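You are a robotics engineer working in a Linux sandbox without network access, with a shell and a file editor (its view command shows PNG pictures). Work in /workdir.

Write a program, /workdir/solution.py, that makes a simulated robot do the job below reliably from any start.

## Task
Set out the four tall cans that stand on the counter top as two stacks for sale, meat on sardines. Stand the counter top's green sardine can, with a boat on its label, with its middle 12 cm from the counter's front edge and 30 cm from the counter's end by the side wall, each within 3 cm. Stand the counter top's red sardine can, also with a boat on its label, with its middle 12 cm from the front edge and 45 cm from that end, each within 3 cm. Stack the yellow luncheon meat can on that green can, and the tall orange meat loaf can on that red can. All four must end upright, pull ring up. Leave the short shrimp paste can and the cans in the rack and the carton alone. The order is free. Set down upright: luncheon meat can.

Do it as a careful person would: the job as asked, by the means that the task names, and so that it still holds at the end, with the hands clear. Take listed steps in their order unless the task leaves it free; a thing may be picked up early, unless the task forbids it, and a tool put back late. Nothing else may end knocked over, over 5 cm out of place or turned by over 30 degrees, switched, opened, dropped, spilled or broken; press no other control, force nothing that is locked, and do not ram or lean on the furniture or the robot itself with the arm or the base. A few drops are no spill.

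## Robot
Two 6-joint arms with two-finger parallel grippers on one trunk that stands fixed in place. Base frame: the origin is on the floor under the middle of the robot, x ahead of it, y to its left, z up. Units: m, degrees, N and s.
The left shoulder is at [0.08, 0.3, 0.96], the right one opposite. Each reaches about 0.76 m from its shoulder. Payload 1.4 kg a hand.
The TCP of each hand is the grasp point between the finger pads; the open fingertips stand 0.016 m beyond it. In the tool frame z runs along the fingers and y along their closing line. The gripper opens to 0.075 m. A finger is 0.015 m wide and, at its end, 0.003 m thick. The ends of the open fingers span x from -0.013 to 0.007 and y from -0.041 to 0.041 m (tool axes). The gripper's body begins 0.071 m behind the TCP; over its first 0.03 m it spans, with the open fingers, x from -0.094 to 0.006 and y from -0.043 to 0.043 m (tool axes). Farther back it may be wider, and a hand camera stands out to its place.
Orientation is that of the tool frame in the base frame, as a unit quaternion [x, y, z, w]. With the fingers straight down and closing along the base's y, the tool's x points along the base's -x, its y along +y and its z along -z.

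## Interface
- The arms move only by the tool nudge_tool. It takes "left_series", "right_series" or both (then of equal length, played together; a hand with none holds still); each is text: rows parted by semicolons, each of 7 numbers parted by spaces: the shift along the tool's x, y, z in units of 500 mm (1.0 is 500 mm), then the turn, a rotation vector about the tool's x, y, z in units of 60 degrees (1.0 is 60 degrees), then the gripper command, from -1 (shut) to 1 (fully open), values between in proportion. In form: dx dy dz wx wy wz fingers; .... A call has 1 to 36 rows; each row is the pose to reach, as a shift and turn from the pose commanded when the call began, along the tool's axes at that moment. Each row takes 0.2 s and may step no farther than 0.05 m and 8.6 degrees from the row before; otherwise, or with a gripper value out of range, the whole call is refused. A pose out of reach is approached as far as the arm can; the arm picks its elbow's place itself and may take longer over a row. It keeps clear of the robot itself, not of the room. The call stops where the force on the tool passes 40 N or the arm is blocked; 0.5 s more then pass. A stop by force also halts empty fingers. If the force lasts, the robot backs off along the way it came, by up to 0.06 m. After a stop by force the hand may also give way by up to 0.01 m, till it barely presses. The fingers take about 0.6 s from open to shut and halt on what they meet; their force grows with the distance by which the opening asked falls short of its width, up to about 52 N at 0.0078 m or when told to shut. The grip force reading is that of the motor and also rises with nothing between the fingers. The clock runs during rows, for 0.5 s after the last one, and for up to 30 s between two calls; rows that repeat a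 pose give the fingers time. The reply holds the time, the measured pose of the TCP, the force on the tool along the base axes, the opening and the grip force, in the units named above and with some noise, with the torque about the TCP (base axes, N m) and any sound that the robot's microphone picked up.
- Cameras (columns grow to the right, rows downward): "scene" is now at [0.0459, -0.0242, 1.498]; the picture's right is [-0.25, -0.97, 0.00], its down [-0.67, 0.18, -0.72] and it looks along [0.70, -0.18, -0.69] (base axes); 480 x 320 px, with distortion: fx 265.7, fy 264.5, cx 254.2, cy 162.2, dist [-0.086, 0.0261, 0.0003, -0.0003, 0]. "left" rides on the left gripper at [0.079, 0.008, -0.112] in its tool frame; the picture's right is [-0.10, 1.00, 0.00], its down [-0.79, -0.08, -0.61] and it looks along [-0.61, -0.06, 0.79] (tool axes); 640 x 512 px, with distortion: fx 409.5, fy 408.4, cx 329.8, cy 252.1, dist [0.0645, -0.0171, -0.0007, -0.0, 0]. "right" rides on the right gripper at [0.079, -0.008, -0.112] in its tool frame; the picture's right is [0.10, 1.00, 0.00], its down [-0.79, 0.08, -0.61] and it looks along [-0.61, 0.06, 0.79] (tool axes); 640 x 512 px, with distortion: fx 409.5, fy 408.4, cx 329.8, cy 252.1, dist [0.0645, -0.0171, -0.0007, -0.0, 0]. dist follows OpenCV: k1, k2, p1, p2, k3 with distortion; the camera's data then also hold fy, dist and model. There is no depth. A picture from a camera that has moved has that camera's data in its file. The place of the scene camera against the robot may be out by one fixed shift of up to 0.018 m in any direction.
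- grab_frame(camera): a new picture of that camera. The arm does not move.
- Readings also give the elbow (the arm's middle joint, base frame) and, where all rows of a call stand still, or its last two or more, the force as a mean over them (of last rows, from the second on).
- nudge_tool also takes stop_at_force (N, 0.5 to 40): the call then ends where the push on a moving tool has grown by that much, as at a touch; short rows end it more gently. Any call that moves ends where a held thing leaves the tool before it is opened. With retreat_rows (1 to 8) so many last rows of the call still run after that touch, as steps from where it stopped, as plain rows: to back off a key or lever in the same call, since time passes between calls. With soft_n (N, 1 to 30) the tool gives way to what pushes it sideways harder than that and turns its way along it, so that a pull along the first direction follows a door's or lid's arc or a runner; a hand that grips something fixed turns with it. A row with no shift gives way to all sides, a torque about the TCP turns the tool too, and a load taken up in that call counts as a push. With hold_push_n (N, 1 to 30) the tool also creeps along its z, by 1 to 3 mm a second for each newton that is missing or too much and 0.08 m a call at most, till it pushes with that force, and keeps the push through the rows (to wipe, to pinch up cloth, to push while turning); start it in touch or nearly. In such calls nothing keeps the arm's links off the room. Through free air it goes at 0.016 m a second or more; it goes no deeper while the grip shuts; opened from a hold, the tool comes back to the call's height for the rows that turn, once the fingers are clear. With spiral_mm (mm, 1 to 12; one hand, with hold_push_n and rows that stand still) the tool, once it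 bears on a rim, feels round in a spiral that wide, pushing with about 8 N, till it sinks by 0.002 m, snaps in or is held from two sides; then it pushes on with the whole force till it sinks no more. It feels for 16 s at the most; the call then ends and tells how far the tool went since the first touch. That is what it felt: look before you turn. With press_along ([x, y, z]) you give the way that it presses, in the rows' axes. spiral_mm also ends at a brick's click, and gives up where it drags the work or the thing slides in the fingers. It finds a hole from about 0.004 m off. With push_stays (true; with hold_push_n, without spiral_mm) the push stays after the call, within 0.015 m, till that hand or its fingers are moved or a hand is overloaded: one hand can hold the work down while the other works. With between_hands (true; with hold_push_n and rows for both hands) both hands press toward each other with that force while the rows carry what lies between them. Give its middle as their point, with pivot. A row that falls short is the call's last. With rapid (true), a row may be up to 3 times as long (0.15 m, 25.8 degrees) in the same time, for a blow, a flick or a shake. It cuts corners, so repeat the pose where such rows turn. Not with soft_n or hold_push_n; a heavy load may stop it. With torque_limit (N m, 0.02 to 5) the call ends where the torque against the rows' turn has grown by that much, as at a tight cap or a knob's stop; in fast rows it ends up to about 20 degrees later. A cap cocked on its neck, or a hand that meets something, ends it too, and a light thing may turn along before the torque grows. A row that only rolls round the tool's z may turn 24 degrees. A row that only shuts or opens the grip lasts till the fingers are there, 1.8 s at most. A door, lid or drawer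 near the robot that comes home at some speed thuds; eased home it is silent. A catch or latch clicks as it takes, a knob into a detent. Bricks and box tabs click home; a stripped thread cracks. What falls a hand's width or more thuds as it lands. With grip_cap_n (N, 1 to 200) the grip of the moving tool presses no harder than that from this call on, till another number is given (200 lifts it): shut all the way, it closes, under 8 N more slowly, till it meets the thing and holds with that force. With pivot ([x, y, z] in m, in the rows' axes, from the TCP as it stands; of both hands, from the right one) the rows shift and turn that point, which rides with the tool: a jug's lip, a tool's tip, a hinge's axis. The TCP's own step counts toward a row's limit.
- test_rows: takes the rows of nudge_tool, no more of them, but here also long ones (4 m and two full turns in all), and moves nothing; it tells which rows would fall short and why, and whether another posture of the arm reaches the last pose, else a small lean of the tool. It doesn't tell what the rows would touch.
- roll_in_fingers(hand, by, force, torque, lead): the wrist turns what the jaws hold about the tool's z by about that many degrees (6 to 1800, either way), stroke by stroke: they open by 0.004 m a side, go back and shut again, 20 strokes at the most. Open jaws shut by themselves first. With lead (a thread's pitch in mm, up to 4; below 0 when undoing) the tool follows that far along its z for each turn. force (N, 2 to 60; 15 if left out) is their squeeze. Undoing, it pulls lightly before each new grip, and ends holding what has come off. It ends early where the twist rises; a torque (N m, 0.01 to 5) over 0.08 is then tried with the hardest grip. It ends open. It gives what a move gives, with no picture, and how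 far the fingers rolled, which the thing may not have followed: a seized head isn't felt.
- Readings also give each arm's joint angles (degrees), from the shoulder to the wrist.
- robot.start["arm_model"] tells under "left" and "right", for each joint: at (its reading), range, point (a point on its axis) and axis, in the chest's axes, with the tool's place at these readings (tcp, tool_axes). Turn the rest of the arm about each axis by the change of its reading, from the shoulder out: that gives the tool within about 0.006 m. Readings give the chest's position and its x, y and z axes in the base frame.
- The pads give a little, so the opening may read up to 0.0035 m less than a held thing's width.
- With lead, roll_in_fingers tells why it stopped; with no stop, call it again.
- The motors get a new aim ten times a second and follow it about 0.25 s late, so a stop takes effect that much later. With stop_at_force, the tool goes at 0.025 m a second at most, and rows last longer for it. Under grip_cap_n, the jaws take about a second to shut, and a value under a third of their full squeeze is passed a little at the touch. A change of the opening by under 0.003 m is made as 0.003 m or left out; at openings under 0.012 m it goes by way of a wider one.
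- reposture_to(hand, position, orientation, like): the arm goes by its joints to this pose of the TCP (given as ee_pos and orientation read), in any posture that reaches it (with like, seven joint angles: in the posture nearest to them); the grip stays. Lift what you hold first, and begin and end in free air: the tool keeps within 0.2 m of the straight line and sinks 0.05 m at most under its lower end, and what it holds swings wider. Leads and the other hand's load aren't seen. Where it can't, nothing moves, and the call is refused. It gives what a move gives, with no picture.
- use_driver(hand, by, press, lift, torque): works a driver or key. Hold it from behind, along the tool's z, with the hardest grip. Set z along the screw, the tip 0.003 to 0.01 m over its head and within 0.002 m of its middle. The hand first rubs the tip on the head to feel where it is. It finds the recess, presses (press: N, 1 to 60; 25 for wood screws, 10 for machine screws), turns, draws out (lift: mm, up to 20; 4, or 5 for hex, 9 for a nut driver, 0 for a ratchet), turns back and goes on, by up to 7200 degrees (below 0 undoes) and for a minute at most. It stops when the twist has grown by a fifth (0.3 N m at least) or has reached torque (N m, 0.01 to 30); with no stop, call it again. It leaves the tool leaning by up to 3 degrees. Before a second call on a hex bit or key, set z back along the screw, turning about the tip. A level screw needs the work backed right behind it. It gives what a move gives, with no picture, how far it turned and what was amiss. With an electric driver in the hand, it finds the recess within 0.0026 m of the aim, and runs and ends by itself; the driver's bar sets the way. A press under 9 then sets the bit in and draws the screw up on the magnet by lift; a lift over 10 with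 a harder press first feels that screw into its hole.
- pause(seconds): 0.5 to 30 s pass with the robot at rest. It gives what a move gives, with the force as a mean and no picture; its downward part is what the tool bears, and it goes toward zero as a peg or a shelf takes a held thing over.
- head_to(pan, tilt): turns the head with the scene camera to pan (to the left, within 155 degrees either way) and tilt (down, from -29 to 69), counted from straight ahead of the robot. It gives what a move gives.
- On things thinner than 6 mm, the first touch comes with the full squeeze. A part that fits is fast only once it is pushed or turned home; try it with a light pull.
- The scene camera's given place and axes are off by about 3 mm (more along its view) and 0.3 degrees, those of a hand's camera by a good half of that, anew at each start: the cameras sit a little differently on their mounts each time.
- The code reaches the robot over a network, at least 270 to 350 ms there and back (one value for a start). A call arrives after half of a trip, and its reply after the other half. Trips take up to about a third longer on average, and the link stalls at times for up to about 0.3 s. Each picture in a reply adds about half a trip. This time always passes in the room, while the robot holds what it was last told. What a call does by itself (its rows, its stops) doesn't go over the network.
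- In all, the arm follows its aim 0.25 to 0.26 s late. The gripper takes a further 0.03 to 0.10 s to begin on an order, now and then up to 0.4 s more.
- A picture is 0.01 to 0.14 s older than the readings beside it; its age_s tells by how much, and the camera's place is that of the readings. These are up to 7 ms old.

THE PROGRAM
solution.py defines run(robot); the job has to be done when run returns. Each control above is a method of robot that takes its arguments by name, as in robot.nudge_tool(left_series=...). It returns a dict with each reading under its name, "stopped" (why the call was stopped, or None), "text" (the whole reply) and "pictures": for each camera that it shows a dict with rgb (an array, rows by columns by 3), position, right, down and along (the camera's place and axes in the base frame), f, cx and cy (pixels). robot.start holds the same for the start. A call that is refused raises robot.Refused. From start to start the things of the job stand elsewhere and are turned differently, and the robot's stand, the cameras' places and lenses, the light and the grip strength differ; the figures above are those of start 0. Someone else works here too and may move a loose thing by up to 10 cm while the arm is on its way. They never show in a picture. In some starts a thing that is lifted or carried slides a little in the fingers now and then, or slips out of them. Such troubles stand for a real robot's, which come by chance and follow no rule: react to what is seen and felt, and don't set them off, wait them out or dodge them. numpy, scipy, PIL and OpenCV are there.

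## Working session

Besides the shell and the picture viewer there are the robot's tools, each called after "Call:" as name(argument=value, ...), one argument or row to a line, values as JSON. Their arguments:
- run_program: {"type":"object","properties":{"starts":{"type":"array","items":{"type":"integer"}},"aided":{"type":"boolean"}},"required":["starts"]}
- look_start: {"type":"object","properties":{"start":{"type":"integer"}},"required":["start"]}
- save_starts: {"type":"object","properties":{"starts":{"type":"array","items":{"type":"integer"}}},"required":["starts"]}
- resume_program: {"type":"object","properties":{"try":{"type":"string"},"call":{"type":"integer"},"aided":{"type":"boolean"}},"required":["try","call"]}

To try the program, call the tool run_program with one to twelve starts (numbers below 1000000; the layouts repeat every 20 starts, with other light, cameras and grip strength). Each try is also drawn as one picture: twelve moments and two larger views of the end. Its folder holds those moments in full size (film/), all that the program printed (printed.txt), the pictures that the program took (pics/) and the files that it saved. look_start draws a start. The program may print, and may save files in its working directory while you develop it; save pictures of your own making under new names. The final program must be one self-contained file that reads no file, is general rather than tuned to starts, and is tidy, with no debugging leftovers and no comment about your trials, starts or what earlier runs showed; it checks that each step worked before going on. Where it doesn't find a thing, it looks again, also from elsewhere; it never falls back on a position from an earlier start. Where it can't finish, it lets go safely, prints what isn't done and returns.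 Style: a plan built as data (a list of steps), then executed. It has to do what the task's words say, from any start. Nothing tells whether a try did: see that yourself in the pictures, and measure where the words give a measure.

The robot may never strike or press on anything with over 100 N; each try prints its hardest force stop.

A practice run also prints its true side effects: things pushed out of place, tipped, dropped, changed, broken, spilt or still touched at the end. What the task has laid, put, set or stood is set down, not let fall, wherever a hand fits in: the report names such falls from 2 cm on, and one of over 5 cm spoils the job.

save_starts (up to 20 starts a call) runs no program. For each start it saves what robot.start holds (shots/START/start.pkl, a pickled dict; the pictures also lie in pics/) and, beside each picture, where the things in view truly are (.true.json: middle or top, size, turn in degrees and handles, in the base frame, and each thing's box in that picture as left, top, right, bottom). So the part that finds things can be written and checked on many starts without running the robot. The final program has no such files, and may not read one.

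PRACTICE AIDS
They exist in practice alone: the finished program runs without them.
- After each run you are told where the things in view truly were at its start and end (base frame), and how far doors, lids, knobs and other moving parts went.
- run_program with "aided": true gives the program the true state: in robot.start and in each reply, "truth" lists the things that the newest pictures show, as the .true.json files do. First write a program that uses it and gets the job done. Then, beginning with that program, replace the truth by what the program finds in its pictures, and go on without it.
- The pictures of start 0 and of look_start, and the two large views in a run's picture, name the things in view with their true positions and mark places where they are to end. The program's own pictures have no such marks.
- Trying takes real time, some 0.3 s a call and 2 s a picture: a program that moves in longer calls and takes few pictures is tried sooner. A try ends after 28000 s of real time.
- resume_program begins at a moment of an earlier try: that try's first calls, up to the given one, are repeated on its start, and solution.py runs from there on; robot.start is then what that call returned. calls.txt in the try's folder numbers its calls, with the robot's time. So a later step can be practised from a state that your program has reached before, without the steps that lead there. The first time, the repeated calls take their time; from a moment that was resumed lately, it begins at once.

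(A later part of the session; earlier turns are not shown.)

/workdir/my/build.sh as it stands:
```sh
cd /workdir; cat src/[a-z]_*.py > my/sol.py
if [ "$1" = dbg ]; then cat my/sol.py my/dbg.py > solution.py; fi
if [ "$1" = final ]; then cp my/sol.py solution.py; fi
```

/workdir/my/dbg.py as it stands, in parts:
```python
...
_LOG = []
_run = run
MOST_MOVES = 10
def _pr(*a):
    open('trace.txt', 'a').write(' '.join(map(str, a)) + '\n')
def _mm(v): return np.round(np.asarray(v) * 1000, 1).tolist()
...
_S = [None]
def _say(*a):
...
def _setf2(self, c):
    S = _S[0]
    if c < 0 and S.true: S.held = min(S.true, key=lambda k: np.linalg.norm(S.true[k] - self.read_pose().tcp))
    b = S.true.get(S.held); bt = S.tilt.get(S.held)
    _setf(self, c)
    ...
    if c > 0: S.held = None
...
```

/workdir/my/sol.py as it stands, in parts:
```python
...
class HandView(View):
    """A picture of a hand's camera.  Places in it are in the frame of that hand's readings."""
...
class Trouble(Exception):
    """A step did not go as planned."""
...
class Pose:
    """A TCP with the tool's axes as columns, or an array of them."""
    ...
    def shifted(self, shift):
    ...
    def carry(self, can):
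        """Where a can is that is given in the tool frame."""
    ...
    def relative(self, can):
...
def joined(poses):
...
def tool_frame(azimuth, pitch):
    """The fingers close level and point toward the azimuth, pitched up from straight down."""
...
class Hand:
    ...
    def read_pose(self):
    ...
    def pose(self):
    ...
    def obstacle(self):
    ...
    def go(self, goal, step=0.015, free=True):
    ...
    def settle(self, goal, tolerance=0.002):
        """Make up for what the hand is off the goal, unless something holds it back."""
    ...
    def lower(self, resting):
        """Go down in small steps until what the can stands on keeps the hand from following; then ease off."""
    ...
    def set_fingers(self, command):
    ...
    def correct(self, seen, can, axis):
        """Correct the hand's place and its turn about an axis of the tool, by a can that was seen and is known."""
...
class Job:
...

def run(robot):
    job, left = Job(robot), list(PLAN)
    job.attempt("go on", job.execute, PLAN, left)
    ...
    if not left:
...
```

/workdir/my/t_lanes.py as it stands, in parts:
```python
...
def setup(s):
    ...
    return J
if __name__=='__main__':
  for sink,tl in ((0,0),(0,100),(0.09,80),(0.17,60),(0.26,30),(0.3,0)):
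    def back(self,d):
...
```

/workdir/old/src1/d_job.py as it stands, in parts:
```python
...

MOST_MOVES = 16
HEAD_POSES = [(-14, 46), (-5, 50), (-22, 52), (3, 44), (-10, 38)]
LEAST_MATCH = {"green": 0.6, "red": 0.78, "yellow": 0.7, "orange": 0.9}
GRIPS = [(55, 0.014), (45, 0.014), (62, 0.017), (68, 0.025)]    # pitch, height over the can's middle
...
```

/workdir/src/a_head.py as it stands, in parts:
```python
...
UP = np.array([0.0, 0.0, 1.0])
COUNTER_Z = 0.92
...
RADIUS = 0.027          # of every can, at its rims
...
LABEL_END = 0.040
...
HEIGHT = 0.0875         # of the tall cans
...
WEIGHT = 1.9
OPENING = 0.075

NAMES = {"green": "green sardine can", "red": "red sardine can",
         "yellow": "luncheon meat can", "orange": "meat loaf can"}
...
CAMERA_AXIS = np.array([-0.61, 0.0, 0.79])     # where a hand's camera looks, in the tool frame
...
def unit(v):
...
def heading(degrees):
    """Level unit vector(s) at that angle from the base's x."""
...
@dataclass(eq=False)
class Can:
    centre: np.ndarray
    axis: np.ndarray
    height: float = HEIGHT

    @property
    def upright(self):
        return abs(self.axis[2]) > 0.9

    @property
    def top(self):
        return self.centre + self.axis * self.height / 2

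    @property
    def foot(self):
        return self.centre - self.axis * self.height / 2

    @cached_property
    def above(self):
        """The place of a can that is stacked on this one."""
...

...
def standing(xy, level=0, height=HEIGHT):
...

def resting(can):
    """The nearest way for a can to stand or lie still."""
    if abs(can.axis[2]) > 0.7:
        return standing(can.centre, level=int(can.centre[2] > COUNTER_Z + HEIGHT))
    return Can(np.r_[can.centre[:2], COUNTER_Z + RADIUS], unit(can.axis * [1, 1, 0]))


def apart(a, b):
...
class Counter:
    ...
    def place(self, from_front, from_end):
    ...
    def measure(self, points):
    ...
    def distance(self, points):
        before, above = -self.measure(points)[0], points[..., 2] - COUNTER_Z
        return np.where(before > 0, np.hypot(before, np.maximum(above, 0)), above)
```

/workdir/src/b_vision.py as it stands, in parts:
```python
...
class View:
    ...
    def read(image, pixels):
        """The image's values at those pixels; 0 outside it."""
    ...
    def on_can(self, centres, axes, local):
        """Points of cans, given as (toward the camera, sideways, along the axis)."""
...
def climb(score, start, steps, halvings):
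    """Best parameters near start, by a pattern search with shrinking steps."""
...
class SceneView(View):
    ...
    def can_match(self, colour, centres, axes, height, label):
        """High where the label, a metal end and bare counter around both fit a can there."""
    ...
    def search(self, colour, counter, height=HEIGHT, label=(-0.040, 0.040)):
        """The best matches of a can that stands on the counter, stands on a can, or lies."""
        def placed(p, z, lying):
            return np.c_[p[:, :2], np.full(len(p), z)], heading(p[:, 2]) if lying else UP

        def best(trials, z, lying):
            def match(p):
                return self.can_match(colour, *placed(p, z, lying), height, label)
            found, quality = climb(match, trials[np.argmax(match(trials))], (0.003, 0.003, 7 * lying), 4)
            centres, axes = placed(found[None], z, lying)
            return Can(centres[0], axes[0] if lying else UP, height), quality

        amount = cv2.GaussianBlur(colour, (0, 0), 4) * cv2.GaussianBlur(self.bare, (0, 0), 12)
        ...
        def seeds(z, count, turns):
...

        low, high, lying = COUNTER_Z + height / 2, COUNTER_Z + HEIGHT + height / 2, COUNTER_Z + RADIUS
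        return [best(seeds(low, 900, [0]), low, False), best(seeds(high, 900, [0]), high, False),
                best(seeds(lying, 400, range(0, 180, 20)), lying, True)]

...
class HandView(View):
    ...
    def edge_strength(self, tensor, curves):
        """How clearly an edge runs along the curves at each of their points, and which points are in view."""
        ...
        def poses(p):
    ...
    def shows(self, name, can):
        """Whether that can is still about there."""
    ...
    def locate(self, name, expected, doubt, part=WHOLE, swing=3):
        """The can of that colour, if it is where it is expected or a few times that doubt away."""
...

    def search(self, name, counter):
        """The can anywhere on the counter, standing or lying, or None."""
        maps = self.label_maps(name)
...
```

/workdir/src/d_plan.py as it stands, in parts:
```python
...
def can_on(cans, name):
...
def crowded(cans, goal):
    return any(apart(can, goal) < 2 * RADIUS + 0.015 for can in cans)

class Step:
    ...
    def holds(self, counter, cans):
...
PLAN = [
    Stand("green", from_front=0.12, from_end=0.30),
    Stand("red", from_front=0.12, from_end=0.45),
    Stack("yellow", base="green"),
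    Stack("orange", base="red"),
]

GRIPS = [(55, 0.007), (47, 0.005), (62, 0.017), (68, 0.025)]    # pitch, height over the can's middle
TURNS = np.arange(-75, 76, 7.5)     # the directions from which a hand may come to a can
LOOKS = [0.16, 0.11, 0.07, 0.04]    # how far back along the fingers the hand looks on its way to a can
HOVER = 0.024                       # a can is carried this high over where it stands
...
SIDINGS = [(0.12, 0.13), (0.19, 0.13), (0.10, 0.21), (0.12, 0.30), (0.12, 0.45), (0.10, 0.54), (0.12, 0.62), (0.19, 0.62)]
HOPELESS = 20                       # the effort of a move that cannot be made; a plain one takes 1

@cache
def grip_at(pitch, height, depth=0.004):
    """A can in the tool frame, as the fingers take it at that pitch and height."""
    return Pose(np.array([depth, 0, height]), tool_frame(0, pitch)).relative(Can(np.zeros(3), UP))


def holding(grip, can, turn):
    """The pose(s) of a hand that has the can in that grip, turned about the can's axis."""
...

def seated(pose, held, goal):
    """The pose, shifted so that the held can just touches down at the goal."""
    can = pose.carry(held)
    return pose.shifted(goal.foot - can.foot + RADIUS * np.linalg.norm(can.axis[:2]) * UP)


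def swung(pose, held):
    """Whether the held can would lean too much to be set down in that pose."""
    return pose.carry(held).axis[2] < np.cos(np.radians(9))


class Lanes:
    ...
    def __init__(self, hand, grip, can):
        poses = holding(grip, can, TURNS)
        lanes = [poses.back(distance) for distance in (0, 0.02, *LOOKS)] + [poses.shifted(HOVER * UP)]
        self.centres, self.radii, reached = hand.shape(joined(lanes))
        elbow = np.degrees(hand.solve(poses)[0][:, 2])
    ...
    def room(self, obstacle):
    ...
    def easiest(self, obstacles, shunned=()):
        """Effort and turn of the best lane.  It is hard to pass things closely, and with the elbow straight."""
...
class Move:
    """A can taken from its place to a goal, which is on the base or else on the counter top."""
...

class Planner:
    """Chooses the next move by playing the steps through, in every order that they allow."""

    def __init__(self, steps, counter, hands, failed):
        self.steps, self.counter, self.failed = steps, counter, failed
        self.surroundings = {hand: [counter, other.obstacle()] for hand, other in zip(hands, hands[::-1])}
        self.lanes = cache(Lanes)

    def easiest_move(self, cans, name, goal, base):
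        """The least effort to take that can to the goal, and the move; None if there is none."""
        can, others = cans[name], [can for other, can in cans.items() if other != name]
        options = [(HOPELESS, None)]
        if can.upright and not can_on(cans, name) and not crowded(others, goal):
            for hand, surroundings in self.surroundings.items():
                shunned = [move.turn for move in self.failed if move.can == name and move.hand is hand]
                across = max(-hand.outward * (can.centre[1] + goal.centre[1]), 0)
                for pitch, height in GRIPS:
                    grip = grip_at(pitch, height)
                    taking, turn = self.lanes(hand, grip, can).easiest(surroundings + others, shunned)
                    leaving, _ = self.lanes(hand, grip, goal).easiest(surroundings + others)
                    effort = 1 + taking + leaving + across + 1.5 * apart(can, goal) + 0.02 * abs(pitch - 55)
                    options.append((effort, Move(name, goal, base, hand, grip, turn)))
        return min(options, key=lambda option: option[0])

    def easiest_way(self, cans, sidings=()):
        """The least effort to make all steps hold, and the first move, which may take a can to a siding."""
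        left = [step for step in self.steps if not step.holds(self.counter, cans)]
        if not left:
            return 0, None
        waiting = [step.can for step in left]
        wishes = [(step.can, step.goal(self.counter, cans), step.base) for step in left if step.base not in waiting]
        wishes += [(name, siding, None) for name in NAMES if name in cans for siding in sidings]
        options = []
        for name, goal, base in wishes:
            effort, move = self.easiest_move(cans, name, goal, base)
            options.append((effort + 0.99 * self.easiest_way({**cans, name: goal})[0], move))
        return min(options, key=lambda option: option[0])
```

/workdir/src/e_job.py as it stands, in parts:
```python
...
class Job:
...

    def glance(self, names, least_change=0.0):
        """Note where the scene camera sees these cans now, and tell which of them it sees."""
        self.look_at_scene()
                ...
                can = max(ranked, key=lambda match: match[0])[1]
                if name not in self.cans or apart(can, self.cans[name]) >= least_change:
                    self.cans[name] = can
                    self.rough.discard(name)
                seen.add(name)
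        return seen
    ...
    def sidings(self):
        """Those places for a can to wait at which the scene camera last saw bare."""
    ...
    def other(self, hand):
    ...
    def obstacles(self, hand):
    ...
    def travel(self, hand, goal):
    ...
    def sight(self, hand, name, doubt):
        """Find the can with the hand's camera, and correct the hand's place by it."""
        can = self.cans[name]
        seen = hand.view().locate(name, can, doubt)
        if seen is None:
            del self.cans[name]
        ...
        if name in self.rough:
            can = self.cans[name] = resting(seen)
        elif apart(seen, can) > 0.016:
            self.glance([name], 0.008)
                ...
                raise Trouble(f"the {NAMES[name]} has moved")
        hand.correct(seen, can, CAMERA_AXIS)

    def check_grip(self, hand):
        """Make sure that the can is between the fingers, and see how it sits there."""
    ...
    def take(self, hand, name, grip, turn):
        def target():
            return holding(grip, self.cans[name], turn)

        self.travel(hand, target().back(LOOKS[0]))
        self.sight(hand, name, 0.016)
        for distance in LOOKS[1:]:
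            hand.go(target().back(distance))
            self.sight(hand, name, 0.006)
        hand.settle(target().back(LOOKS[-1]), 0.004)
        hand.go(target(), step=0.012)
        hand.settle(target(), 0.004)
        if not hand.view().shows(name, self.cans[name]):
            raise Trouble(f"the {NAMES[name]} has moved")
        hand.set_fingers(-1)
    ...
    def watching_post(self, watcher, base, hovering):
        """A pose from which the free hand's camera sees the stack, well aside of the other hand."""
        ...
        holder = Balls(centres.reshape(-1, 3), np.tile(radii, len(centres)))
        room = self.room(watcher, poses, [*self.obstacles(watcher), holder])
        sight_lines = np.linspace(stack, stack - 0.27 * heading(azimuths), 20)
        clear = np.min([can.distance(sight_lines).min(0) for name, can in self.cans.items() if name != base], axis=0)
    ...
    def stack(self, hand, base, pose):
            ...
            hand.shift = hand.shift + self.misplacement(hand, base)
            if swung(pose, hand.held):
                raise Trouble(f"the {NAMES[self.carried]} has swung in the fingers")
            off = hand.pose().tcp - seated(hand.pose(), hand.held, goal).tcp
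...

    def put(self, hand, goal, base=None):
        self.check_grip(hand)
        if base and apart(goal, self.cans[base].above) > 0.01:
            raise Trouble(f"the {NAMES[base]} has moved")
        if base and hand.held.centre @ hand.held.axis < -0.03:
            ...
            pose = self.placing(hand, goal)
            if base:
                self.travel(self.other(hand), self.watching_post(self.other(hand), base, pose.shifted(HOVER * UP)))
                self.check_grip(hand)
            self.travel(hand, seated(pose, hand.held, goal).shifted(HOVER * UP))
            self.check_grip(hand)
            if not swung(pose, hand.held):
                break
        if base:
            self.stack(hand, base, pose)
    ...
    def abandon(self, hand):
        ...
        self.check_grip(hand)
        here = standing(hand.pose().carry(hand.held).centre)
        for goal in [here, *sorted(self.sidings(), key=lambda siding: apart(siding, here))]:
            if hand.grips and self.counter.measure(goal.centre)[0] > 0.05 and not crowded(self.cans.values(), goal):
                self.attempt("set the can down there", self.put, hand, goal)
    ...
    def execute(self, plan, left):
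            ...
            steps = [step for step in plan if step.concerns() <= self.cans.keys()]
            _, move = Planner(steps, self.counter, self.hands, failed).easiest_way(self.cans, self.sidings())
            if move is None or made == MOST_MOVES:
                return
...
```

```bash
cd /workdir; python - <<'E'
def edit(p,*pairs):
    s=open(p).read()
    for a,b in pairs:
        assert s.count(a)==1,(p,a,s.count(a))
        s=s.replace(a,b)
    open(p,'w').write(s)
edit('src/a_head.py',
('''OPENING = 0.075
''','''OPENING = 0.075
CARTON = (0.285, 0.65, 1.035)   # its flaps begin this far from the front edge and the end, and reach this high
'''),
('''class Can:
    centre: np.ndarray
    axis: np.ndarray
    height: float = HEIGHT
''','''class Can:
    """The axis points to the pull ring, if that end is known."""
    centre: np.ndarray
    axis: np.ndarray
    height: float = HEIGHT
    ring_known: bool = True
'''),
('''    @cached_property
    def above(self):''','''    @property
    def lowest(self):
        return self.centre[2] - abs(self.axis[2]) * self.height / 2 - RADIUS * np.linalg.norm(self.axis[:2])

    @property
    def extent(self):
        """How far it stands out from its middle, seen from above."""
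        return RADIUS if self.upright else np.hypot(RADIUS, self.height / 2)

    @cached_property
    def above(self):'''),
('''def resting(can):
    """The nearest way for a can to stand or lie still."""
    if abs(can.axis[2]) > 0.7:
        return standing(can.centre, level=int(can.centre[2] > COUNTER_Z + HEIGHT))
    return Can(np.r_[can.centre[:2], COUNTER_Z + RADIUS], unit(can.axis * [1, 1, 0]))
''','''def lying(xy, axis):
    return Can(np.array([xy[0], xy[1], COUNTER_Z + RADIUS]), unit(axis * [1, 1, 0]))


def resting(can, most_level=1):
    """The nearest way for a can to stand or lie still."""
    if abs(can.axis[2]) > 0.7:
        return standing(can.centre, level=most_level * (can.centre[2] > COUNTER_Z + HEIGHT))
    return lying(can.centre, can.axis)
'''),
('''        before, above = -self.measure(points)[0], points[..., 2] - COUNTER_Z
        return np.where(before > 0, np.hypot(before, np.maximum(above, 0)), above)
''','''        """Distance of the points from the counter and the carton on it."""
        (front, end), height = self.measure(points), points[..., 2]
        above = height - COUNTER_Z
        return np.minimum(np.where(front < 0, np.hypot(front, np.maximum(above, 0)), above),
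                          np.max([CARTON[0] - front, CARTON[1] - end, height - CARTON[2]], axis=0))
'''))
edit('src/b_vision.py',
('''        def placed(p, z, lying):
            return np.c_[p[:, :2], np.full(len(p), z)], heading(p[:, 2]) if lying else UP

        def best(trials, z, lying):
            def match(p):
                return self.can_match(colour, *placed(p, z, lying), height, label)
            found, quality = climb(match, trials[np.argmax(match(trials))], (0.003, 0.003, 7 * lying), 4)
            centres, axes = placed(found[None], z, lying)
            return Can(centres[0], axes[0] if lying else UP, height), quality
''','''        def placed(p, z, lies):
            return np.c_[p[:, :2], np.full(len(p), z)], heading(p[:, 2]) if lies else UP

        def best(trials, z, lies):
            def match(p):
                return self.can_match(colour, *placed(p, z, lies), height, label)
            found, quality = climb(match, trials[np.argmax(match(trials))], (0.003, 0.003, 7 * lies), 4)
            centres, axes = placed(found[None], z, lies)
            return Can(centres[0], axes[0] if lies else UP, height), quality
'''),
('''        low, high, lying = COUNTER_Z + height / 2, COUNTER_Z + HEIGHT + height / 2, COUNTER_Z + RADIUS
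''','''        low, high, flat = COUNTER_Z + height / 2, COUNTER_Z + HEIGHT + height / 2, COUNTER_Z + RADIUS
'''),
('best(seeds(lying, 400, range(0, 180, 20)), lying, True)','best(seeds(flat, 400, range(0, 180, 20)), flat, True)'),
('''    def search(self, name, counter):
''','''    def ring_direction(self, can):
        """Which way a lying can's ring points.  The near end has it if edges run there like spokes, not only in circles."""
        near = can.axis * np.sign(can.axis @ (self.position - can.centre))
        spokes = heading(np.arange(0, 360, 5))[:, None] * np.linspace(0.003, 0.020, 18)[:, None] + (LABEL_END + 0.001) * UP
        strength, seen = self.edge_strength(self.fine_edges, self.on_can(can.centre, near, spokes.reshape(-1, 3)).reshape(spokes.shape))
        self.last_ring = np.percentile(strength[seen], 95)
        return near if np.percentile(strength[seen], 95) > 0.15 else -near

    def search(self, name, counter):
'''))
edit('src/d_plan.py',
('''    return any(apart(can, goal) < 2 * RADIUS + 0.015 for can in cans)''','''    return any(apart(can, goal) < can.extent + goal.extent + 0.015 for can in cans)'''),
('''GRIPS = [(55, 0.007), (47, 0.005), (62, 0.017), (68, 0.025)]    # pitch, height over the can's middle
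''','''# Grips, the best first: the fingers' angle to the way from lid to bottom, and their place above the can's middle.
SIDE_GRIPS = [(55, 0.007), (62, 0.017), (47, 0.005), (68, 0.025)]
END_GRIPS = [(135, 0), (-45, 0), (122, 0), (-58, 0)]    # for a can that lies, from its bottom or its lid
'''),
('''HOPELESS = 20 ''','''CROSSWISE = [-110, -90, 90, 110]    # in these directions of its ring a can that lies there can be stood up
HOPELESS = 20 '''),
('''def grip_at(pitch, height, depth=0.004):
    """A can in the tool frame, as the fingers take it at that pitch and height."""
    return Pose(np.array([depth, 0, height]), tool_frame(0, pitch)).relative(Can(np.zeros(3), UP))
''','''def grip_at(pitch, height, depth):
    """A can in the tool frame, as the fingers take it at that angle and height, and that far beyond its axis."""
    return Pose(np.array([depth * np.sign(pitch), 0, height]), tool_frame(0, pitch)).relative(Can(np.zeros(3), UP))


def grips_for(can, goal):
    """A can that lies is taken less deeply, and is first laid crosswise unless it can be stood up as it is."""
    kinds = END_GRIPS if not goal.upright else SIDE_GRIPS if can.ring_known else []
    return [grip_at(pitch, height, 0.004 if can.upright else -0.006) for pitch, height in kinds]
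'''),
('''def seated(pose, held, goal):
    """The pose, shifted so that the held can just touches down at the goal."""
    can = pose.carry(held)
    return pose.shifted(goal.foot - can.foot + RADIUS * np.linalg.norm(can.axis[:2]) * UP)


def swung(pose, held):
    """Whether the held can would lean too much to be set down in that pose."""
    return pose.carry(held).axis[2] < np.cos(np.radians(9))
''','''def nearing(grip, can, turn, distance):
    """The same hand that far back; to a can that lies it comes round in an arc, to stay within reach."""
    return holding(grip, can, turn * (1 if can.upright else 1 + 12 * distance)).back(distance)


def seated(pose, held, goal):
    """The pose, shifted so that the held can just touches down at the goal."""
    can = pose.carry(held)
    return pose.shifted(np.r_[(goal.foot - can.foot)[:2], goal.lowest - can.lowest])


def swung(pose, held, goal):
    """Whether the held can would lean too much to be set down in that pose."""
    return pose.carry(held).axis @ goal.axis < np.cos(np.radians(9))
'''),
('''        lanes = [poses.back(distance) for distance in (0, 0.02, *LOOKS)] + [poses.shifted(HOVER * UP)]
''','''        lanes = [nearing(grip, can, TURNS, distance) for distance in (0, 0.02, *LOOKS)] + [poses.shifted(HOVER * UP)]
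'''))
s=open('src/d_plan.py').read()
s=s[:s.index('class Planner:')]+'''class Planner:
    """Chooses the next move by playing the steps through, in every order that they allow."""

    def __init__(self, steps, counter, hands, sidings, failed):
        self.steps, self.counter, self.sidings, self.failed = steps, counter, sidings, failed
        self.beds = [lying(siding.centre, heading(angle)) for siding in sidings for angle in CROSSWISE]
        self.surroundings = {hand: [counter, other.obstacle()] for hand, other in zip(hands, hands[::-1])}
        self.lanes, self.easiest_way = cache(Lanes), cache(self.easiest_way)

    def easiest_move(self, cans, name, goal, base=None):
        """The least effort to take that can to the goal, and the move; None if there is none."""
        can, others = cans[name], [can for other, can in cans.items() if other != name]
        options = [(HOPELESS, None)]
        if not can_on(cans, name) and not crowded(others, goal):
            for hand, surroundings in self.surroundings.items():
                shunned = [move.turn for move in self.failed if move.can == name and move.hand is hand]
                across = max(-hand.outward * (can.centre[1] + goal.centre[1]), 0)
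                for rank, grip in enumerate(grips_for(can, goal)):
                    taking, turn = self.lanes(hand, grip, can).easiest(surroundings + others, shunned)
                    if taking < HOPELESS:
                        leaving, _ = self.lanes(hand, grip, goal).easiest(surroundings + others)
                        effort = 1 + taking + leaving + across + 1.5 * apart(can, goal) + 0.1 * rank
                        options.append((effort, Move(name, goal, base, hand, grip, turn)))
        return min(options, key=lambda option: option[0])

    def easiest_way(self, layout, detours=1):
        """The least effort to make all steps hold from this layout of (name, can) pairs, and the first move."""
        cans = dict(layout)
        left = [step for step in self.steps if not step.holds(self.counter, cans)]
        if not left:
            return 0, None
        waiting = [step.can for step in left]
        options = []

        def weigh(name, goal, base=None, needed=False, detour=0):
            effort, move = self.easiest_move(cans, name, goal, base)
            if move or needed:
                later, _ = self.easiest_way(tuple({**cans, name: goal}.items()), detours - detour)
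                options.append((effort + 0.99 * later, move))

        for step in left:
            if step.base not in waiting:
                weigh(step.can, step.goal(self.counter, cans), step.base, needed=True)
        for name in [name for name in NAMES if name in cans]:
            for siding in self.sidings * detours:
                weigh(name, siding, detour=1)
            for bed in self.beds * (not cans[name].upright and cans[name] not in self.beds):
                weigh(name, bed)
        return min(options, key=lambda option: option[0])
'''
open('src/d_plan.py','w').write(s)
edit('src/e_job.py',
('''    def glance(self, names, least_change=0.0):
''','''    def note(self, name, can):
        """Keep a can's new place.  Where the ring of a lying can is stays known only while it lies as it did."""
        before = self.cans.get(name)
        if not can.upright:
            alike = before.axis @ can.axis if before and apart(before, can) < 0.04 else 0
            can = Can(can.centre, can.axis * np.copysign(1, alike), ring_known=abs(alike) > 0.8 and before.ring_known)
        self.cans[name] = can

    def glance(self, names, least_change=0.0):
'''),
('''                if name not in self.cans or apart(can, self.cans[name]) >= least_change:
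                    self.cans[name] = can
''','''                if name not in self.cans or apart(can, self.cans[name]) >= max(least_change, 0.012 * can_on(self.cans, name)):
                    self.note(name, can)
'''),
('''                    self.cans[name] = can
                    self.rough.add(name)
''','''                    self.note(name, can)
                    self.rough.add(name)
'''),
('''        can = self.cans[name]
        seen = hand.view().locate(name, can, doubt)
''','''        can, view = self.cans[name], hand.view()
        seen = view.locate(name, can, doubt)
'''),
('''            can = self.cans[name] = resting(seen)
''','''            self.note(name, resting(seen))
'''),
('''        hand.correct(seen, can, CAMERA_AXIS)
''','''        hand.correct(seen, self.cans[name], CAMERA_AXIS)
        return view, seen
'''),
('''        def target():
            return holding(grip, self.cans[name], turn)

        self.travel(hand, target().back(LOOKS[0]))
        self.sight(hand, name, 0.016)
        for distance in LOOKS[1:]:
            hand.go(target().back(distance))
            self.sight(hand, name, 0.006)
        hand.settle(target().back(LOOKS[-1]), 0.004)
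        hand.go(target(), step=0.012)
        hand.settle(target(), 0.004)
        if not hand.view().shows(name, self.cans[name]):
''','''        def target(distance=0):
            return nearing(grip, self.cans[name], turn, distance)

        # From its end, little of a can's label is to be seen once the hand is close.
        end_on = abs(grip.axis @ CAMERA_AXIS) > 0.8
        self.travel(hand, target(LOOKS[0]))
        self.sight(hand, name, 0.016)
        for distance in LOOKS[1:-1] if end_on else LOOKS[1:]:
            hand.go(target(distance))
            view, seen = self.sight(hand, name, 0.006)
        if not self.cans[name].ring_known:
            assumed = self.cans[name]
            self.cans[name] = lying(assumed.centre, np.sign(view.ring_direction(seen) @ assumed.axis) * assumed.axis)
            if self.cans[name].axis @ assumed.axis < 0:
                raise Trouble("its pull ring is at the other end")
        if end_on:
            hand.go(target(LOOKS[-1]))
        hand.settle(target(LOOKS[-1]), 0.004)
        hand.go(target(), step=0.012)
        hand.settle(target(), 0.004)
        if not end_on and not hand.view().shows(name, self.cans[name]):
'''),
('''        room = self.room(watcher, poses, [*self.obstacles(watcher), holder])
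''','''        room = self.room(watcher, poses, [self.counter, holder, *self.cans.values()])
'''),
('''            if swung(pose, hand.held):
                raise''','''            if swung(pose, hand.held, goal):
                raise'''),
('''            if base:
                self.travel(self.other(hand), self.watching_post(self.other(hand), base, pose.shifted(HOVER * UP)))
                self.check_grip(hand)
            self.travel(hand, seated(pose, hand.held, goal).shifted(HOVER * UP))
            self.check_grip(hand)
            if not swung(pose, hand.held):
                break
''','''            hovering = seated(pose, hand.held, goal).shifted(HOVER * UP)
            journeys = [(hand, hovering)]
            if base:
                # The watching hand goes first, unless the other is still where it has to be.
                post = self.watching_post(watcher, base, hovering)
                journeys.insert(int(self.room(watcher, joined([post]), [hand.obstacle()])[0] < 0.02), (watcher, post))
            for journey in journeys:
                self.travel(*journey)
            self.check_grip(hand)
            if not swung(pose, hand.held, goal):
                break
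'''),
('''    def put(self, hand, goal, base=None):
        self.check_grip(hand)
''','''    def put(self, hand, goal, base=None):
        watcher = self.other(hand)
        self.check_grip(hand)
'''),
('''        here = standing(hand.pose().carry(hand.held).centre)
        for goal in [here, *sorted(self.sidings(), key=lambda siding: apart(siding, here))]:
''','''        here = resting(hand.pose().carry(hand.held), most_level=0)
        for goal in [here, *sorted(self.sidings(), key=lambda siding: apart(siding, here))]:
'''),
('''            here = standing(hand.pose().carry(hand.held).centre)
            hand.lower(''','''            here = resting(hand.pose().carry(hand.held), most_level=0)
            hand.lower('''),
('''            _, move = Planner(steps, self.counter, self.hands, failed).easiest_way(self.cans, self.sidings())
''','''            planner = Planner(steps, self.counter, self.hands, self.sidings(), failed)
            _, move = planner.easiest_way(tuple(self.cans.items()))
'''))
E
sh my/build.sh
cat > my/t_plan.py <<'E'
import sys,time,json; sys.path.insert(0,'my')
from t_lanes import *
def play(J,s):
    o='%2d'%s; t0=time.time()
    sid=[J.counter.place(*p) for p in SIDINGS]
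    for n in range(12):
        P=Planner(PLAN,J.counter,J.hands,sid,[]); e,m=P.easiest_way(tuple(J.cans.items()))
        if m is None: break
        ob=P.surroundings[m.hand]+[c for k,c in J.cans.items() if k!=m.can]
        L=P.lanes(m.hand,m.grip,J.cans[m.can]); room=np.min([L.room(x) for x in ob],0)[list(TURNS).index(m.turn)]
        e1=P.easiest_move(J.cans,m.can,m.goal,m.base)[0]
        o+='| %s%s%s %s p%2.0f az%3.0f r%2.0f e%.1f'%(m.can[0].upper(),'>(%.2f %.2f)'%J.counter.measure(m.goal.centre) if m.goal in sid+P.beds else '','' if m.goal.upright else 'LIE%.0f'%np.degrees(np.arctan2(m.goal.axis[1],m.goal.axis[0])),m.hand.side[0],np.degrees(np.arctan2(-m.grip.axis[0],-m.grip.axis[2])),m.turn,room*1000,e1)
        J.cans[m.can]=m.goal
    print(o,'left %.1f'%e,'%.0fs'%(time.time()-t0),flush=True)
if __name__=='__main__':
  for s in (map(int,sys.argv[1:]) if len(sys.argv)>1 else range(20)): play(setup(s),s)
E
(python my/t_plan.py 0 1 2 3 4 5 6 7 8 9 > my/p1.txt &  python my/t_plan.py 10 11 12 13 14 15 16 17 18 19 > my/p2.txt; wait); cat my/p1.txt my/p2.txt
```

```text
 0| O>(0.12 0.30) r p62 az 45 r15 e2.1| R>(0.12 0.45) l p55 az-30 r23 e1.2| O l p55 az-30 r24 e1.3| G>(0.12 0.30) r p55 az 30 r23 e1.2| Y r p55 az 52 r18 e1.6 left 0.0 19s
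 1| O>(0.12 0.30) r p55 az 30 r16 e2.0| R>(0.12 0.45) l p55 az-30 r23 e1.1| O l p55 az-30 r24 e1.3| G>(0.12 0.30) r p55 az 30 r23 e1.1| Y r p55 az 75 r23 e1.5 left 0.0 20s
 2| O>(0.12 0.30) r p55 az 30 r23 e1.3| R>(0.12 0.45) l p55 az-30 r23 e1.2| O r p55 az 30 r24 e1.3| G>(0.12 0.30) r p55 az 30 r23 e1.2| Y r p55 az 68 r18 e1.7 left 0.0 13s
 3| R>(0.12 0.45) l p55 az-30 r23 e1.2| G>(0.12 0.30) r p55 az 30 r23 e1.2| O l p55 az-68 r23 e1.4| Y r p55 az 75 r18 e1.7 left 0.0 11s
 4| R>(0.12 0.45) l p55 az-30 r23 e1.2| G>(0.12 0.30) r p55 az 30 r23 e1.2| O l p55 az-60 r23 e1.4| Y r p47 az 52 r19 e1.6 left 0.0 13s
 5| G>(0.12 0.30) r p55 az 30 r23 e1.2| O>(0.10 0.21) r p55 az 22 r21 e1.4| Y l p55 az-60 r21 e1.5| R>(0.12 0.45) l p55 az-30 r23 e1.2| O r p55 az 30 r24 e1.4 left 0.0 15s
 6| R>(0.12 0.45) l p55 az-30 r23 e1.2| G>(0.12 0.30) r p55 az 30 r23 e1.2| O l p55 az-52 r23 e1.4| Y r p62 az 52 r15 e2.0 left 0.0 14s
 7| R>(0.12 0.45) l p55 az-30 r23 e1.2| O r p47 az 60 r16 e2.1| G>(0.12 0.30) r p55 az 30 r23 e1.2| Y r p55 az 68 r23 e1.4 left 0.0 15s
 8| R>(0.12 0.45) l p55 az-30 r23 e1.2| G>(0.12 0.30) r p55 az 38 r23 e1.2| O l p55 az-68 r23 e1.4| Y r p55 az 68 r17 e1.7 left 0.0 15s
 9| R>(0.12 0.45) l p55 az-30 r23 e1.2| G>(0.12 0.30) r p55 az 30 r23 e1.2| Y r p55 az 68 r23 e1.4| O l p55 az-68 r17 e1.7 left 0.0 16s
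10| R>(0.12 0.45) l p55 az-30 r23 e1.1| G>(0.12 0.30) r p55 az 30 r23 e1.2| O l p55 az-68 r19 e1.5| Y r p55 az 75 r18 e1.6 left 0.0 15s
11| G>(0.12 0.30) r p55 az 30 r23 e1.2| R>(0.12 0.45) l p55 az-30 r23 e1.2| O l p55 az-60 r21 e1.4| Y r p62 az 75 r13 e2.5 left 0.0 14s
12| R>(0.12 0.45) l p55 az-30 r23 e1.1| G>(0.12 0.30) r p55 az 30 r23 e1.2| Y r p55 az 68 r19 e1.6| O l p47 az-45 r17 e1.9 left 0.0 15s
13| G>(0.12 0.30) r p55 az 30 r23 e1.2| R>(0.12 0.45) l p55 az-30 r23 e1.2| O l p55 az-75 r16 e1.8| Y r p62 az 75 r15 e2.1 left 0.0 13s
14| O>(0.12 0.30) r p55 az 30 r22 e1.3| R>(0.12 0.45) l p55 az-30 r23 e1.2| O l p55 az-30 r24 e1.3| G>(0.12 0.30) r p55 az 30 r23 e1.2| Y r p55 az 68 r20 e1.5 left 0.0 17s
15| G>(0.12 0.30) r p55 az 30 r23 e1.2| R>(0.12 0.45) l p55 az-30 r23 e1.2| O l p55 az-52 r23 e1.4| Y r p55 az 52 r23 e1.4 left 0.0 14s
16| O>(0.12 0.30) r p55 az 30 r18 e1.4| R>(0.12 0.45) l p55 az-30 r23 e1.2| O r p55 az 30 r24 e1.3| G>(0.12 0.30) r p55 az 30 r23 e1.2| Y r p47 az 45 r17 e1.8 left 0.0 18s
17| R>(0.12 0.45) l p55 az-30 r23 e1.2| G>(0.12 0.30) r p55 az 38 r22 e1.2| Y r p55 az 75 r15 e2.1| O l p55 az-68 r12 e2.7 left 0.0 15s
18| Y>(0.12 0.45) l p55 az-22 r22 e1.3| G>(0.12 0.30) r p55 az 30 r23 e1.2| Y l p55 az-30 r24 e1.3| R>(0.12 0.45) l p55 az-30 r23 e1.2| O l p55 az-60 r23 e1.4 left 0.0 18s
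19| R>(0.12 0.45) l p55 az-30 r23 e1.2| G>(0.12 0.30) r p55 az 45 r23 e1.3| Y r p55 az 52 r23 e1.4| O l p55 az-52 r23 e1.4 left 0.0 16s
```

```bash
cd /workdir; cat > my/t_plan2.py <<'E'
import sys; sys.path.insert(0,'my')
from t_plan import *
for k in range(int(sys.argv[1]),int(sys.argv[2])):
    rng=np.random.default_rng(k); s=rng.integers(20); J=setup(s)
    for st in PLAN[:2]: J.cans[st.can]=st.goal(J.counter,J.cans)
    name=rng.choice(['yellow','orange']); other='yellow' if name=='orange' else 'orange'
    if rng.random()<0.5: J.cans[other]=J.cans['green' if other=='yellow' else 'red'].above
    p0=J.cans.pop(name).centre
    while True:
        a=rng.uniform(-180,180); c=lying(p0+rng.normal(0,0.05,3)-[0.03,0,0],heading(a))
        if min(x.distance(np.linspace(c.foot,c.top,5)).min() for x in J.cans.values())>RADIUS: break
    J.cans[name]=c; print('%s at %.2f %.2f h%4.0f '%(name[0],*J.counter.measure(c.centre),a),end=''); play(J,s)
E
(timeout 560 python my/t_plan2.py 0 9 > my/p1.txt & timeout 560 python my/t_plan2.py 9 18 > my/p2.txt; wait); cat my/p1.txt my/p2.txt
```

```text
o at 0.21 0.42 h-165 17| R>(0.10 0.54) l p55 az-30 r24 e1.1| O>(0.19 0.62)LIE110 l p-45 az  8 r15 e2.8| R>(0.12 0.45) l p55 az-30 r30 e1.1| O l p55 az -8 r12 e2.7 left 0.0 55s
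o at 0.24 0.47 h 118  9| Y r p55 az 68 r23 e1.4| O>(0.10 0.54)LIE110 l p-45 az  0 r19 e1.8| O l p55 az  0 r16 e1.7 left 0.0 43s
y at 0.25 0.33 h-112 16| G>(0.10 0.54) l p55 az-30 r24 e1.4| Y>(0.19 0.13)LIE-110 r p-45 az 15 r11 e3.7| G>(0.12 0.30) l p55 az-30 r24 e1.4| Y r p55 az  8 r12 e2.7 left 0.0 43s
y at 0.18 0.30 h 108 16| G>(0.10 0.54) l p62 az  0 r15 e2.3| Y>(0.12 0.13)LIE-90 r p122 az-22 r 5 e6.3| G>(0.12 0.30) l p55 az-30 r24 e1.4| Y r p55 az 15 r 7 e4.0 left 0.0 44s
o at 0.27 0.45 h 145 14| Y r p55 az 68 r20 e1.5| O>(0.10 0.54)LIE110 l p-45 az  0 r20 e1.8| O l p55 az  0 r16 e1.7 left 0.0 19s
o at 0.22 0.50 h   6 13| R>(0.19 0.62) l p55 az-30 r24 e1.3| G>(0.19 0.13) r p55 az 30 r24 e1.3| O>(0.12 0.30)LIE-90 l p135 az  0 r20 e2.3| R>(0.12 0.45) l p55 az-30 r23 e1.3| O r p55 az  8 r12 e2.7| G>(0.12 0.30) r p55 az 30 r23 e1.3| Y r p62 az 75 r15 e2.1 left 0.0 61s
o at 0.21 0.50 h -47  8| R>(0.19 0.62) l p55 az-30 r24 e1.3| O>(0.10 0.21)LIE-90 l p122 az  8 r14 e6.6| R>(0.12 0.45) l p55 az-30 r23 e1.3| O r p55 az  8 r12 e2.8 left 0.0 45s
o at 0.29 0.42 h-178 18| R>(0.19 0.62) l p55 az-30 r24 e1.3| Y l p55 az-60 r21 e1.5| O>(0.10 0.54)LIE110 l p-45 az  8 r15 e2.4| R>(0.12 0.45) l p47 az-30 r36 e2.2| O l p55 az  0 r16 e1.7 left 0.0 33s
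y at 0.19 0.19 h -65 14| G>(0.19 0.62) l p55 az-30 r24 e1.5| Y>(0.19 0.13)LIE90 r p135 az  8 r15 e2.5| O r p62 az 75 r15 e2.3| Y>(0.12 0.13) r p62 az-15 r 7 e4.2| G>(0.12 0.30) l p55 az-30 r23 e1.5| Y r p55 az 30 r24 e1.3 left 0.0 46s
o at 0.25 0.50 h  37  8| R>(0.10 0.54) l p55 az-30 r24 e1.1| O>(0.10 0.21)LIE-90 l p122 az -8 r14 e6.7| R>(0.12 0.45) l p55 az-30 r30 e1.1| O r p55 az  8 r12 e2.8 left 0.0 53s
o at 0.24 0.43 h 118 15| O>(0.10 0.54)LIE110 l p-45 az  0 r14 e2.5| O l p55 az  0 r16 e1.7 left 0.0 29s
y at 0.21 0.36 h-155  2| G>(0.10 0.21) r p55 az 30 r24 e1.1| Y>(0.19 0.13)LIE-110 r p-45 az  0 r20 e2.3| G>(0.12 0.30) r p55 az 30 r30 e1.1| Y r p55 az  8 r12 e2.7 left 0.0 44s
y at 0.23 0.21 h-179 12| O l p47 az-45 r17 e1.9| Y>(0.10 0.21)LIE-90 r p-45 az  0 r20 e2.1| Y r p55 az  8 r12 e2.6 left 0.0 46s
o at 0.20 0.51 h 112 17| O l p55 az  0 r16 e1.7| Y r p55 az 75 r15 e2.1 left 0.0 16s
o at 0.24 0.48 h  94  3| O l p68 az -8 r11 e3.2 left 0.0 7s
o at 0.17 0.47 h -56 18| R>(0.19 0.13) r p62 az 30 r16 e2.7| O>(0.10 0.21)LIE-90 l p135 az  0 r20 e5.6| Y l p55 az-60 r21 e1.5| R>(0.12 0.45) r p55 az 30 r23 e1.5| O r p55 az  8 r12 e2.8 left 0.0 40s
o at 0.26 0.53 h-146 10| R>(0.10 0.54) l p55 az-30 r24 e1.1| O>(0.19 0.62)LIE110 l p-45 az  0 r20 e2.1| R>(0.12 0.45) l p55 az-30 r30 e1.1| O l p55 az -8 r12 e2.7 left 0.0 43s
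o at 0.24 0.33 h  37 14| O>(0.10 0.54)LIE90 r p135 az 15 r 9 e7.6| O l p55 az -8 r12 e2.6 left 0.0 23s
```

```bash
cd /workdir; cat > my/edit.py <<'E'
def edit(p,*pairs):
    s=open(p).read()
    for a,b in pairs:
        assert s.count(a)==1,(p,a,s.count(a))
        s=s.replace(a,b)
    open(p,'w').write(s)
E
python - <<'E'
import sys; sys.path.insert(0,'my')
from edit import edit
edit('src/d_plan.py',
('''        if not can_on(cans, name) and not crowded(others, goal):''','''        if (can.upright or not base) and not can_on(cans, name) and not crowded(others, goal):'''),
('''            for siding in self.sidings * detours:
                weigh(name, siding, detour=1)
            for bed in self.beds * (not cans[name].upright and cans[name] not in self.beds):
                weigh(name, bed)
''','''            if cans[name].upright:
                for siding in self.sidings * detours:
                    weigh(name, siding, detour=1)
            else:
                for place in self.sidings + self.beds * (cans[name] not in self.beds):
                    weigh(name, place)
'''))
edit('my/dbg.py',
("MOST_MOVES = 10\n","MOST_MOVES = 16\nDROP = False\n"),
("def run(robot):\n","""_ring = HandView.ring_direction
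def _ring2(self, can):
    r = _ring(self, can); _say('RING', round(float(self.last_ring), 3), 'near' if r @ (self.position - can.centre) > 0 else 'far')
    _LOG.append(('ring', dict(picture=self.picture, tcp=self.tcp, tool=self.tool, opening=2 * self.half_opening, can=(can.centre, can.axis), t=_S[0].t), None))
    return r
HandView.ring_direction = _ring2
_put = Job.put; _drops = [0]
def _put2(self, hand, goal, base=None):
    S = _S[0]; _pr('PUT', self.carried, _mm(self.counter.measure(goal.centre)), goal.axis.round(2), base)
    if any(t > 60 for t in S.tilt.values()): _drops[0] = 9
    if DROP and base and _drops[0] < 4:
        _drops[0] += 1; _say('DROP', self.carried); p = hand.pose()
        d = unit((goal.centre - p.tcp) * [1, 1, 0]); hand.go(p.shifted(0.09 * UP)); p = hand.pose()
        hand.go(p.shifted(-0.02 * d)); rows = ';'.join('%f %f %f 0 0 0 %d' % (*(d * 0.02 * k @ hand.aim.tool / 0.5), 1 if k > 1 else -1) for k in (1, 2, 3, 4))
        hand.readings.update(self.robot.nudge_tool(**{hand.side + '_series': rows})); hand.aim = hand.read_pose(); hand.set_fingers(-1)
    _put(self, hand, goal, base)
Job.put = _put2
def run(robot):
"""),
("""    if c < 0 and S.true: S.held = min""","""    if c < 0 and S.true and self.fingers > 0: S.held = min"""))
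edit('my/build.sh',("""if [ "$1" = final ]""","""if [ "$1" = drop ]; then cat my/sol.py my/dbg.py | sed 's/^DROP = False/DROP = True/' > solution.py; fi
if [ "$1" = final ]"""))
E
sh my/build.sh dbg; timeout 300 python my/t_plan2.py 5 7
```

```text
o at 0.22 0.50 h   6 13| R>(0.10 0.21) r p55 az 30 r24 e1.4| O>(0.10 0.54)LIE90 r p135 az 15 r11 e4.8| O>(0.12 0.62) l p55 az -8 r12 e2.5| Y l p55 az-52 r21 e1.6| R>(0.12 0.45) r p55 az 30 r24 e1.4| O l p55 az-30 r24 e1.3 left 0.0 40s
o at 0.21 0.50 h -47  8| R>(0.10 0.21) r p55 az 30 r24 e1.4| O>(0.12 0.62)LIE-90 l p122 az  8 r14 e3.5| O>(0.12 0.62) l p62 az 15 r 7 e4.2| R>(0.12 0.45) r p55 az 30 r24 e1.4| O l p55 az-30 r24 e1.3 left 0.0 19s
```

Call:
resume_program(
  try="010_start34",
  call=124,
  aided=true,
)

```text
start 34: the program ran to its end; ended at 1010 s after 300 calls; force stops 0; side effects: none; picture: runs/013_start34/film.png
truly, at the start (base frame, m): boat-label sardine can middle [0.529, -0.162, 0.964], turned -19.0 degrees; counter top top [0.62, 0.25, 0.92], turned -90.0 degrees; boat-label sardine can middle [0.551, 0.162, 0.964], turned 147.0 degrees; luncheon meat can middle [0.578, -0.063, 0.964], turned -103.0 degrees; meat loaf can middle [0.561, 0.068, 0.964], turned -47.0 degrees; card drawer middle [0.498, 0.532, 0.848], slid to 0.0 (shut 0.0, open 0.28); sardine carton front flap middle [0.643, 0.5, 0.983], turned to 248.0 degrees (shut 0.0, open 252.0); cloth drawer middle [0.498, -0.041, 0.848], slid to 0.0 (shut 0.0, open 0.28); sardine carton right flap middle [0.755, 0.329, 1.017], turned to 186.0 degrees (shut 0.0, open 194.0)
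truly, at the end (base frame, m): boat-label sardine can middle [0.46, -0.063, 0.964], turned -19.0 degrees; counter top top [0.62, 0.25, 0.92], turned -90.0 degrees; boat-label sardine can middle [0.458, 0.085, 0.964], turned 179.0 degrees; luncheon meat can middle [0.461, -0.063, 1.051], turned -149.0 degrees; meat loaf can middle [0.456, 0.084, 1.051], turned -110.0 degrees; card drawer middle [0.498, 0.532, 0.848], slid to 0.0 (shut 0.0, open 0.28); sardine carton front flap middle [0.643, 0.5, 0.983], turned to 248.0 degrees (shut 0.0, open 252.0); price card middle [0.68, -0.25, 0.92], turned -82.0 degrees
truly, parts that move: card drawer slides from 0 (shut) to 280 (open) mm: 0 at the start, 0 to 0 on the way, 0 at the end; sardine carton front flap turns from 0 (shut) to 252 (open) degrees: 248 at the start, 248 to 248 on the way, 248 at the end; cloth drawer slides from 0 (shut) to 280 (open) mm: 0 at the start, 0 to 0 on the way, 0 at the end; sardine carton right flap turns from 0 (shut) to 194 (open) degrees: 186 at the start, 186 to 186 on the way, 186 at the end
Could not move the luncheon meat can: the left hand has no clear way.
Could not set the can down there: the left hand has no clear way.
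Could not set the can down there: there is no room where the can is to go.
Could not set the can down there: there is no room where the can is to go.
Could not set the can down there: the left hand has no clear way.
Could not set the can down again: the can met nothing to stand on.
332s    TRUE moved orange [525.0, -17.0, 947.0] -> [504.0, 4.0, 947.0] 90
436s RING 0.059 far
Could not move the meat loaf can: the right hand has no clear way.
Could not move the meat loaf can: the left hand stopped: stopped in row 8 (left hand): the held thing left the tool; the commanded pose is now the measured one.
Both stacks stand.
END t 1009 green [2.0, 5.0] red [0.0, 3.0] y-g [1.0, 0.0, 87.0] o-r [-2.0, -1.0, 87.0] [0, 0, 0, 0]
```

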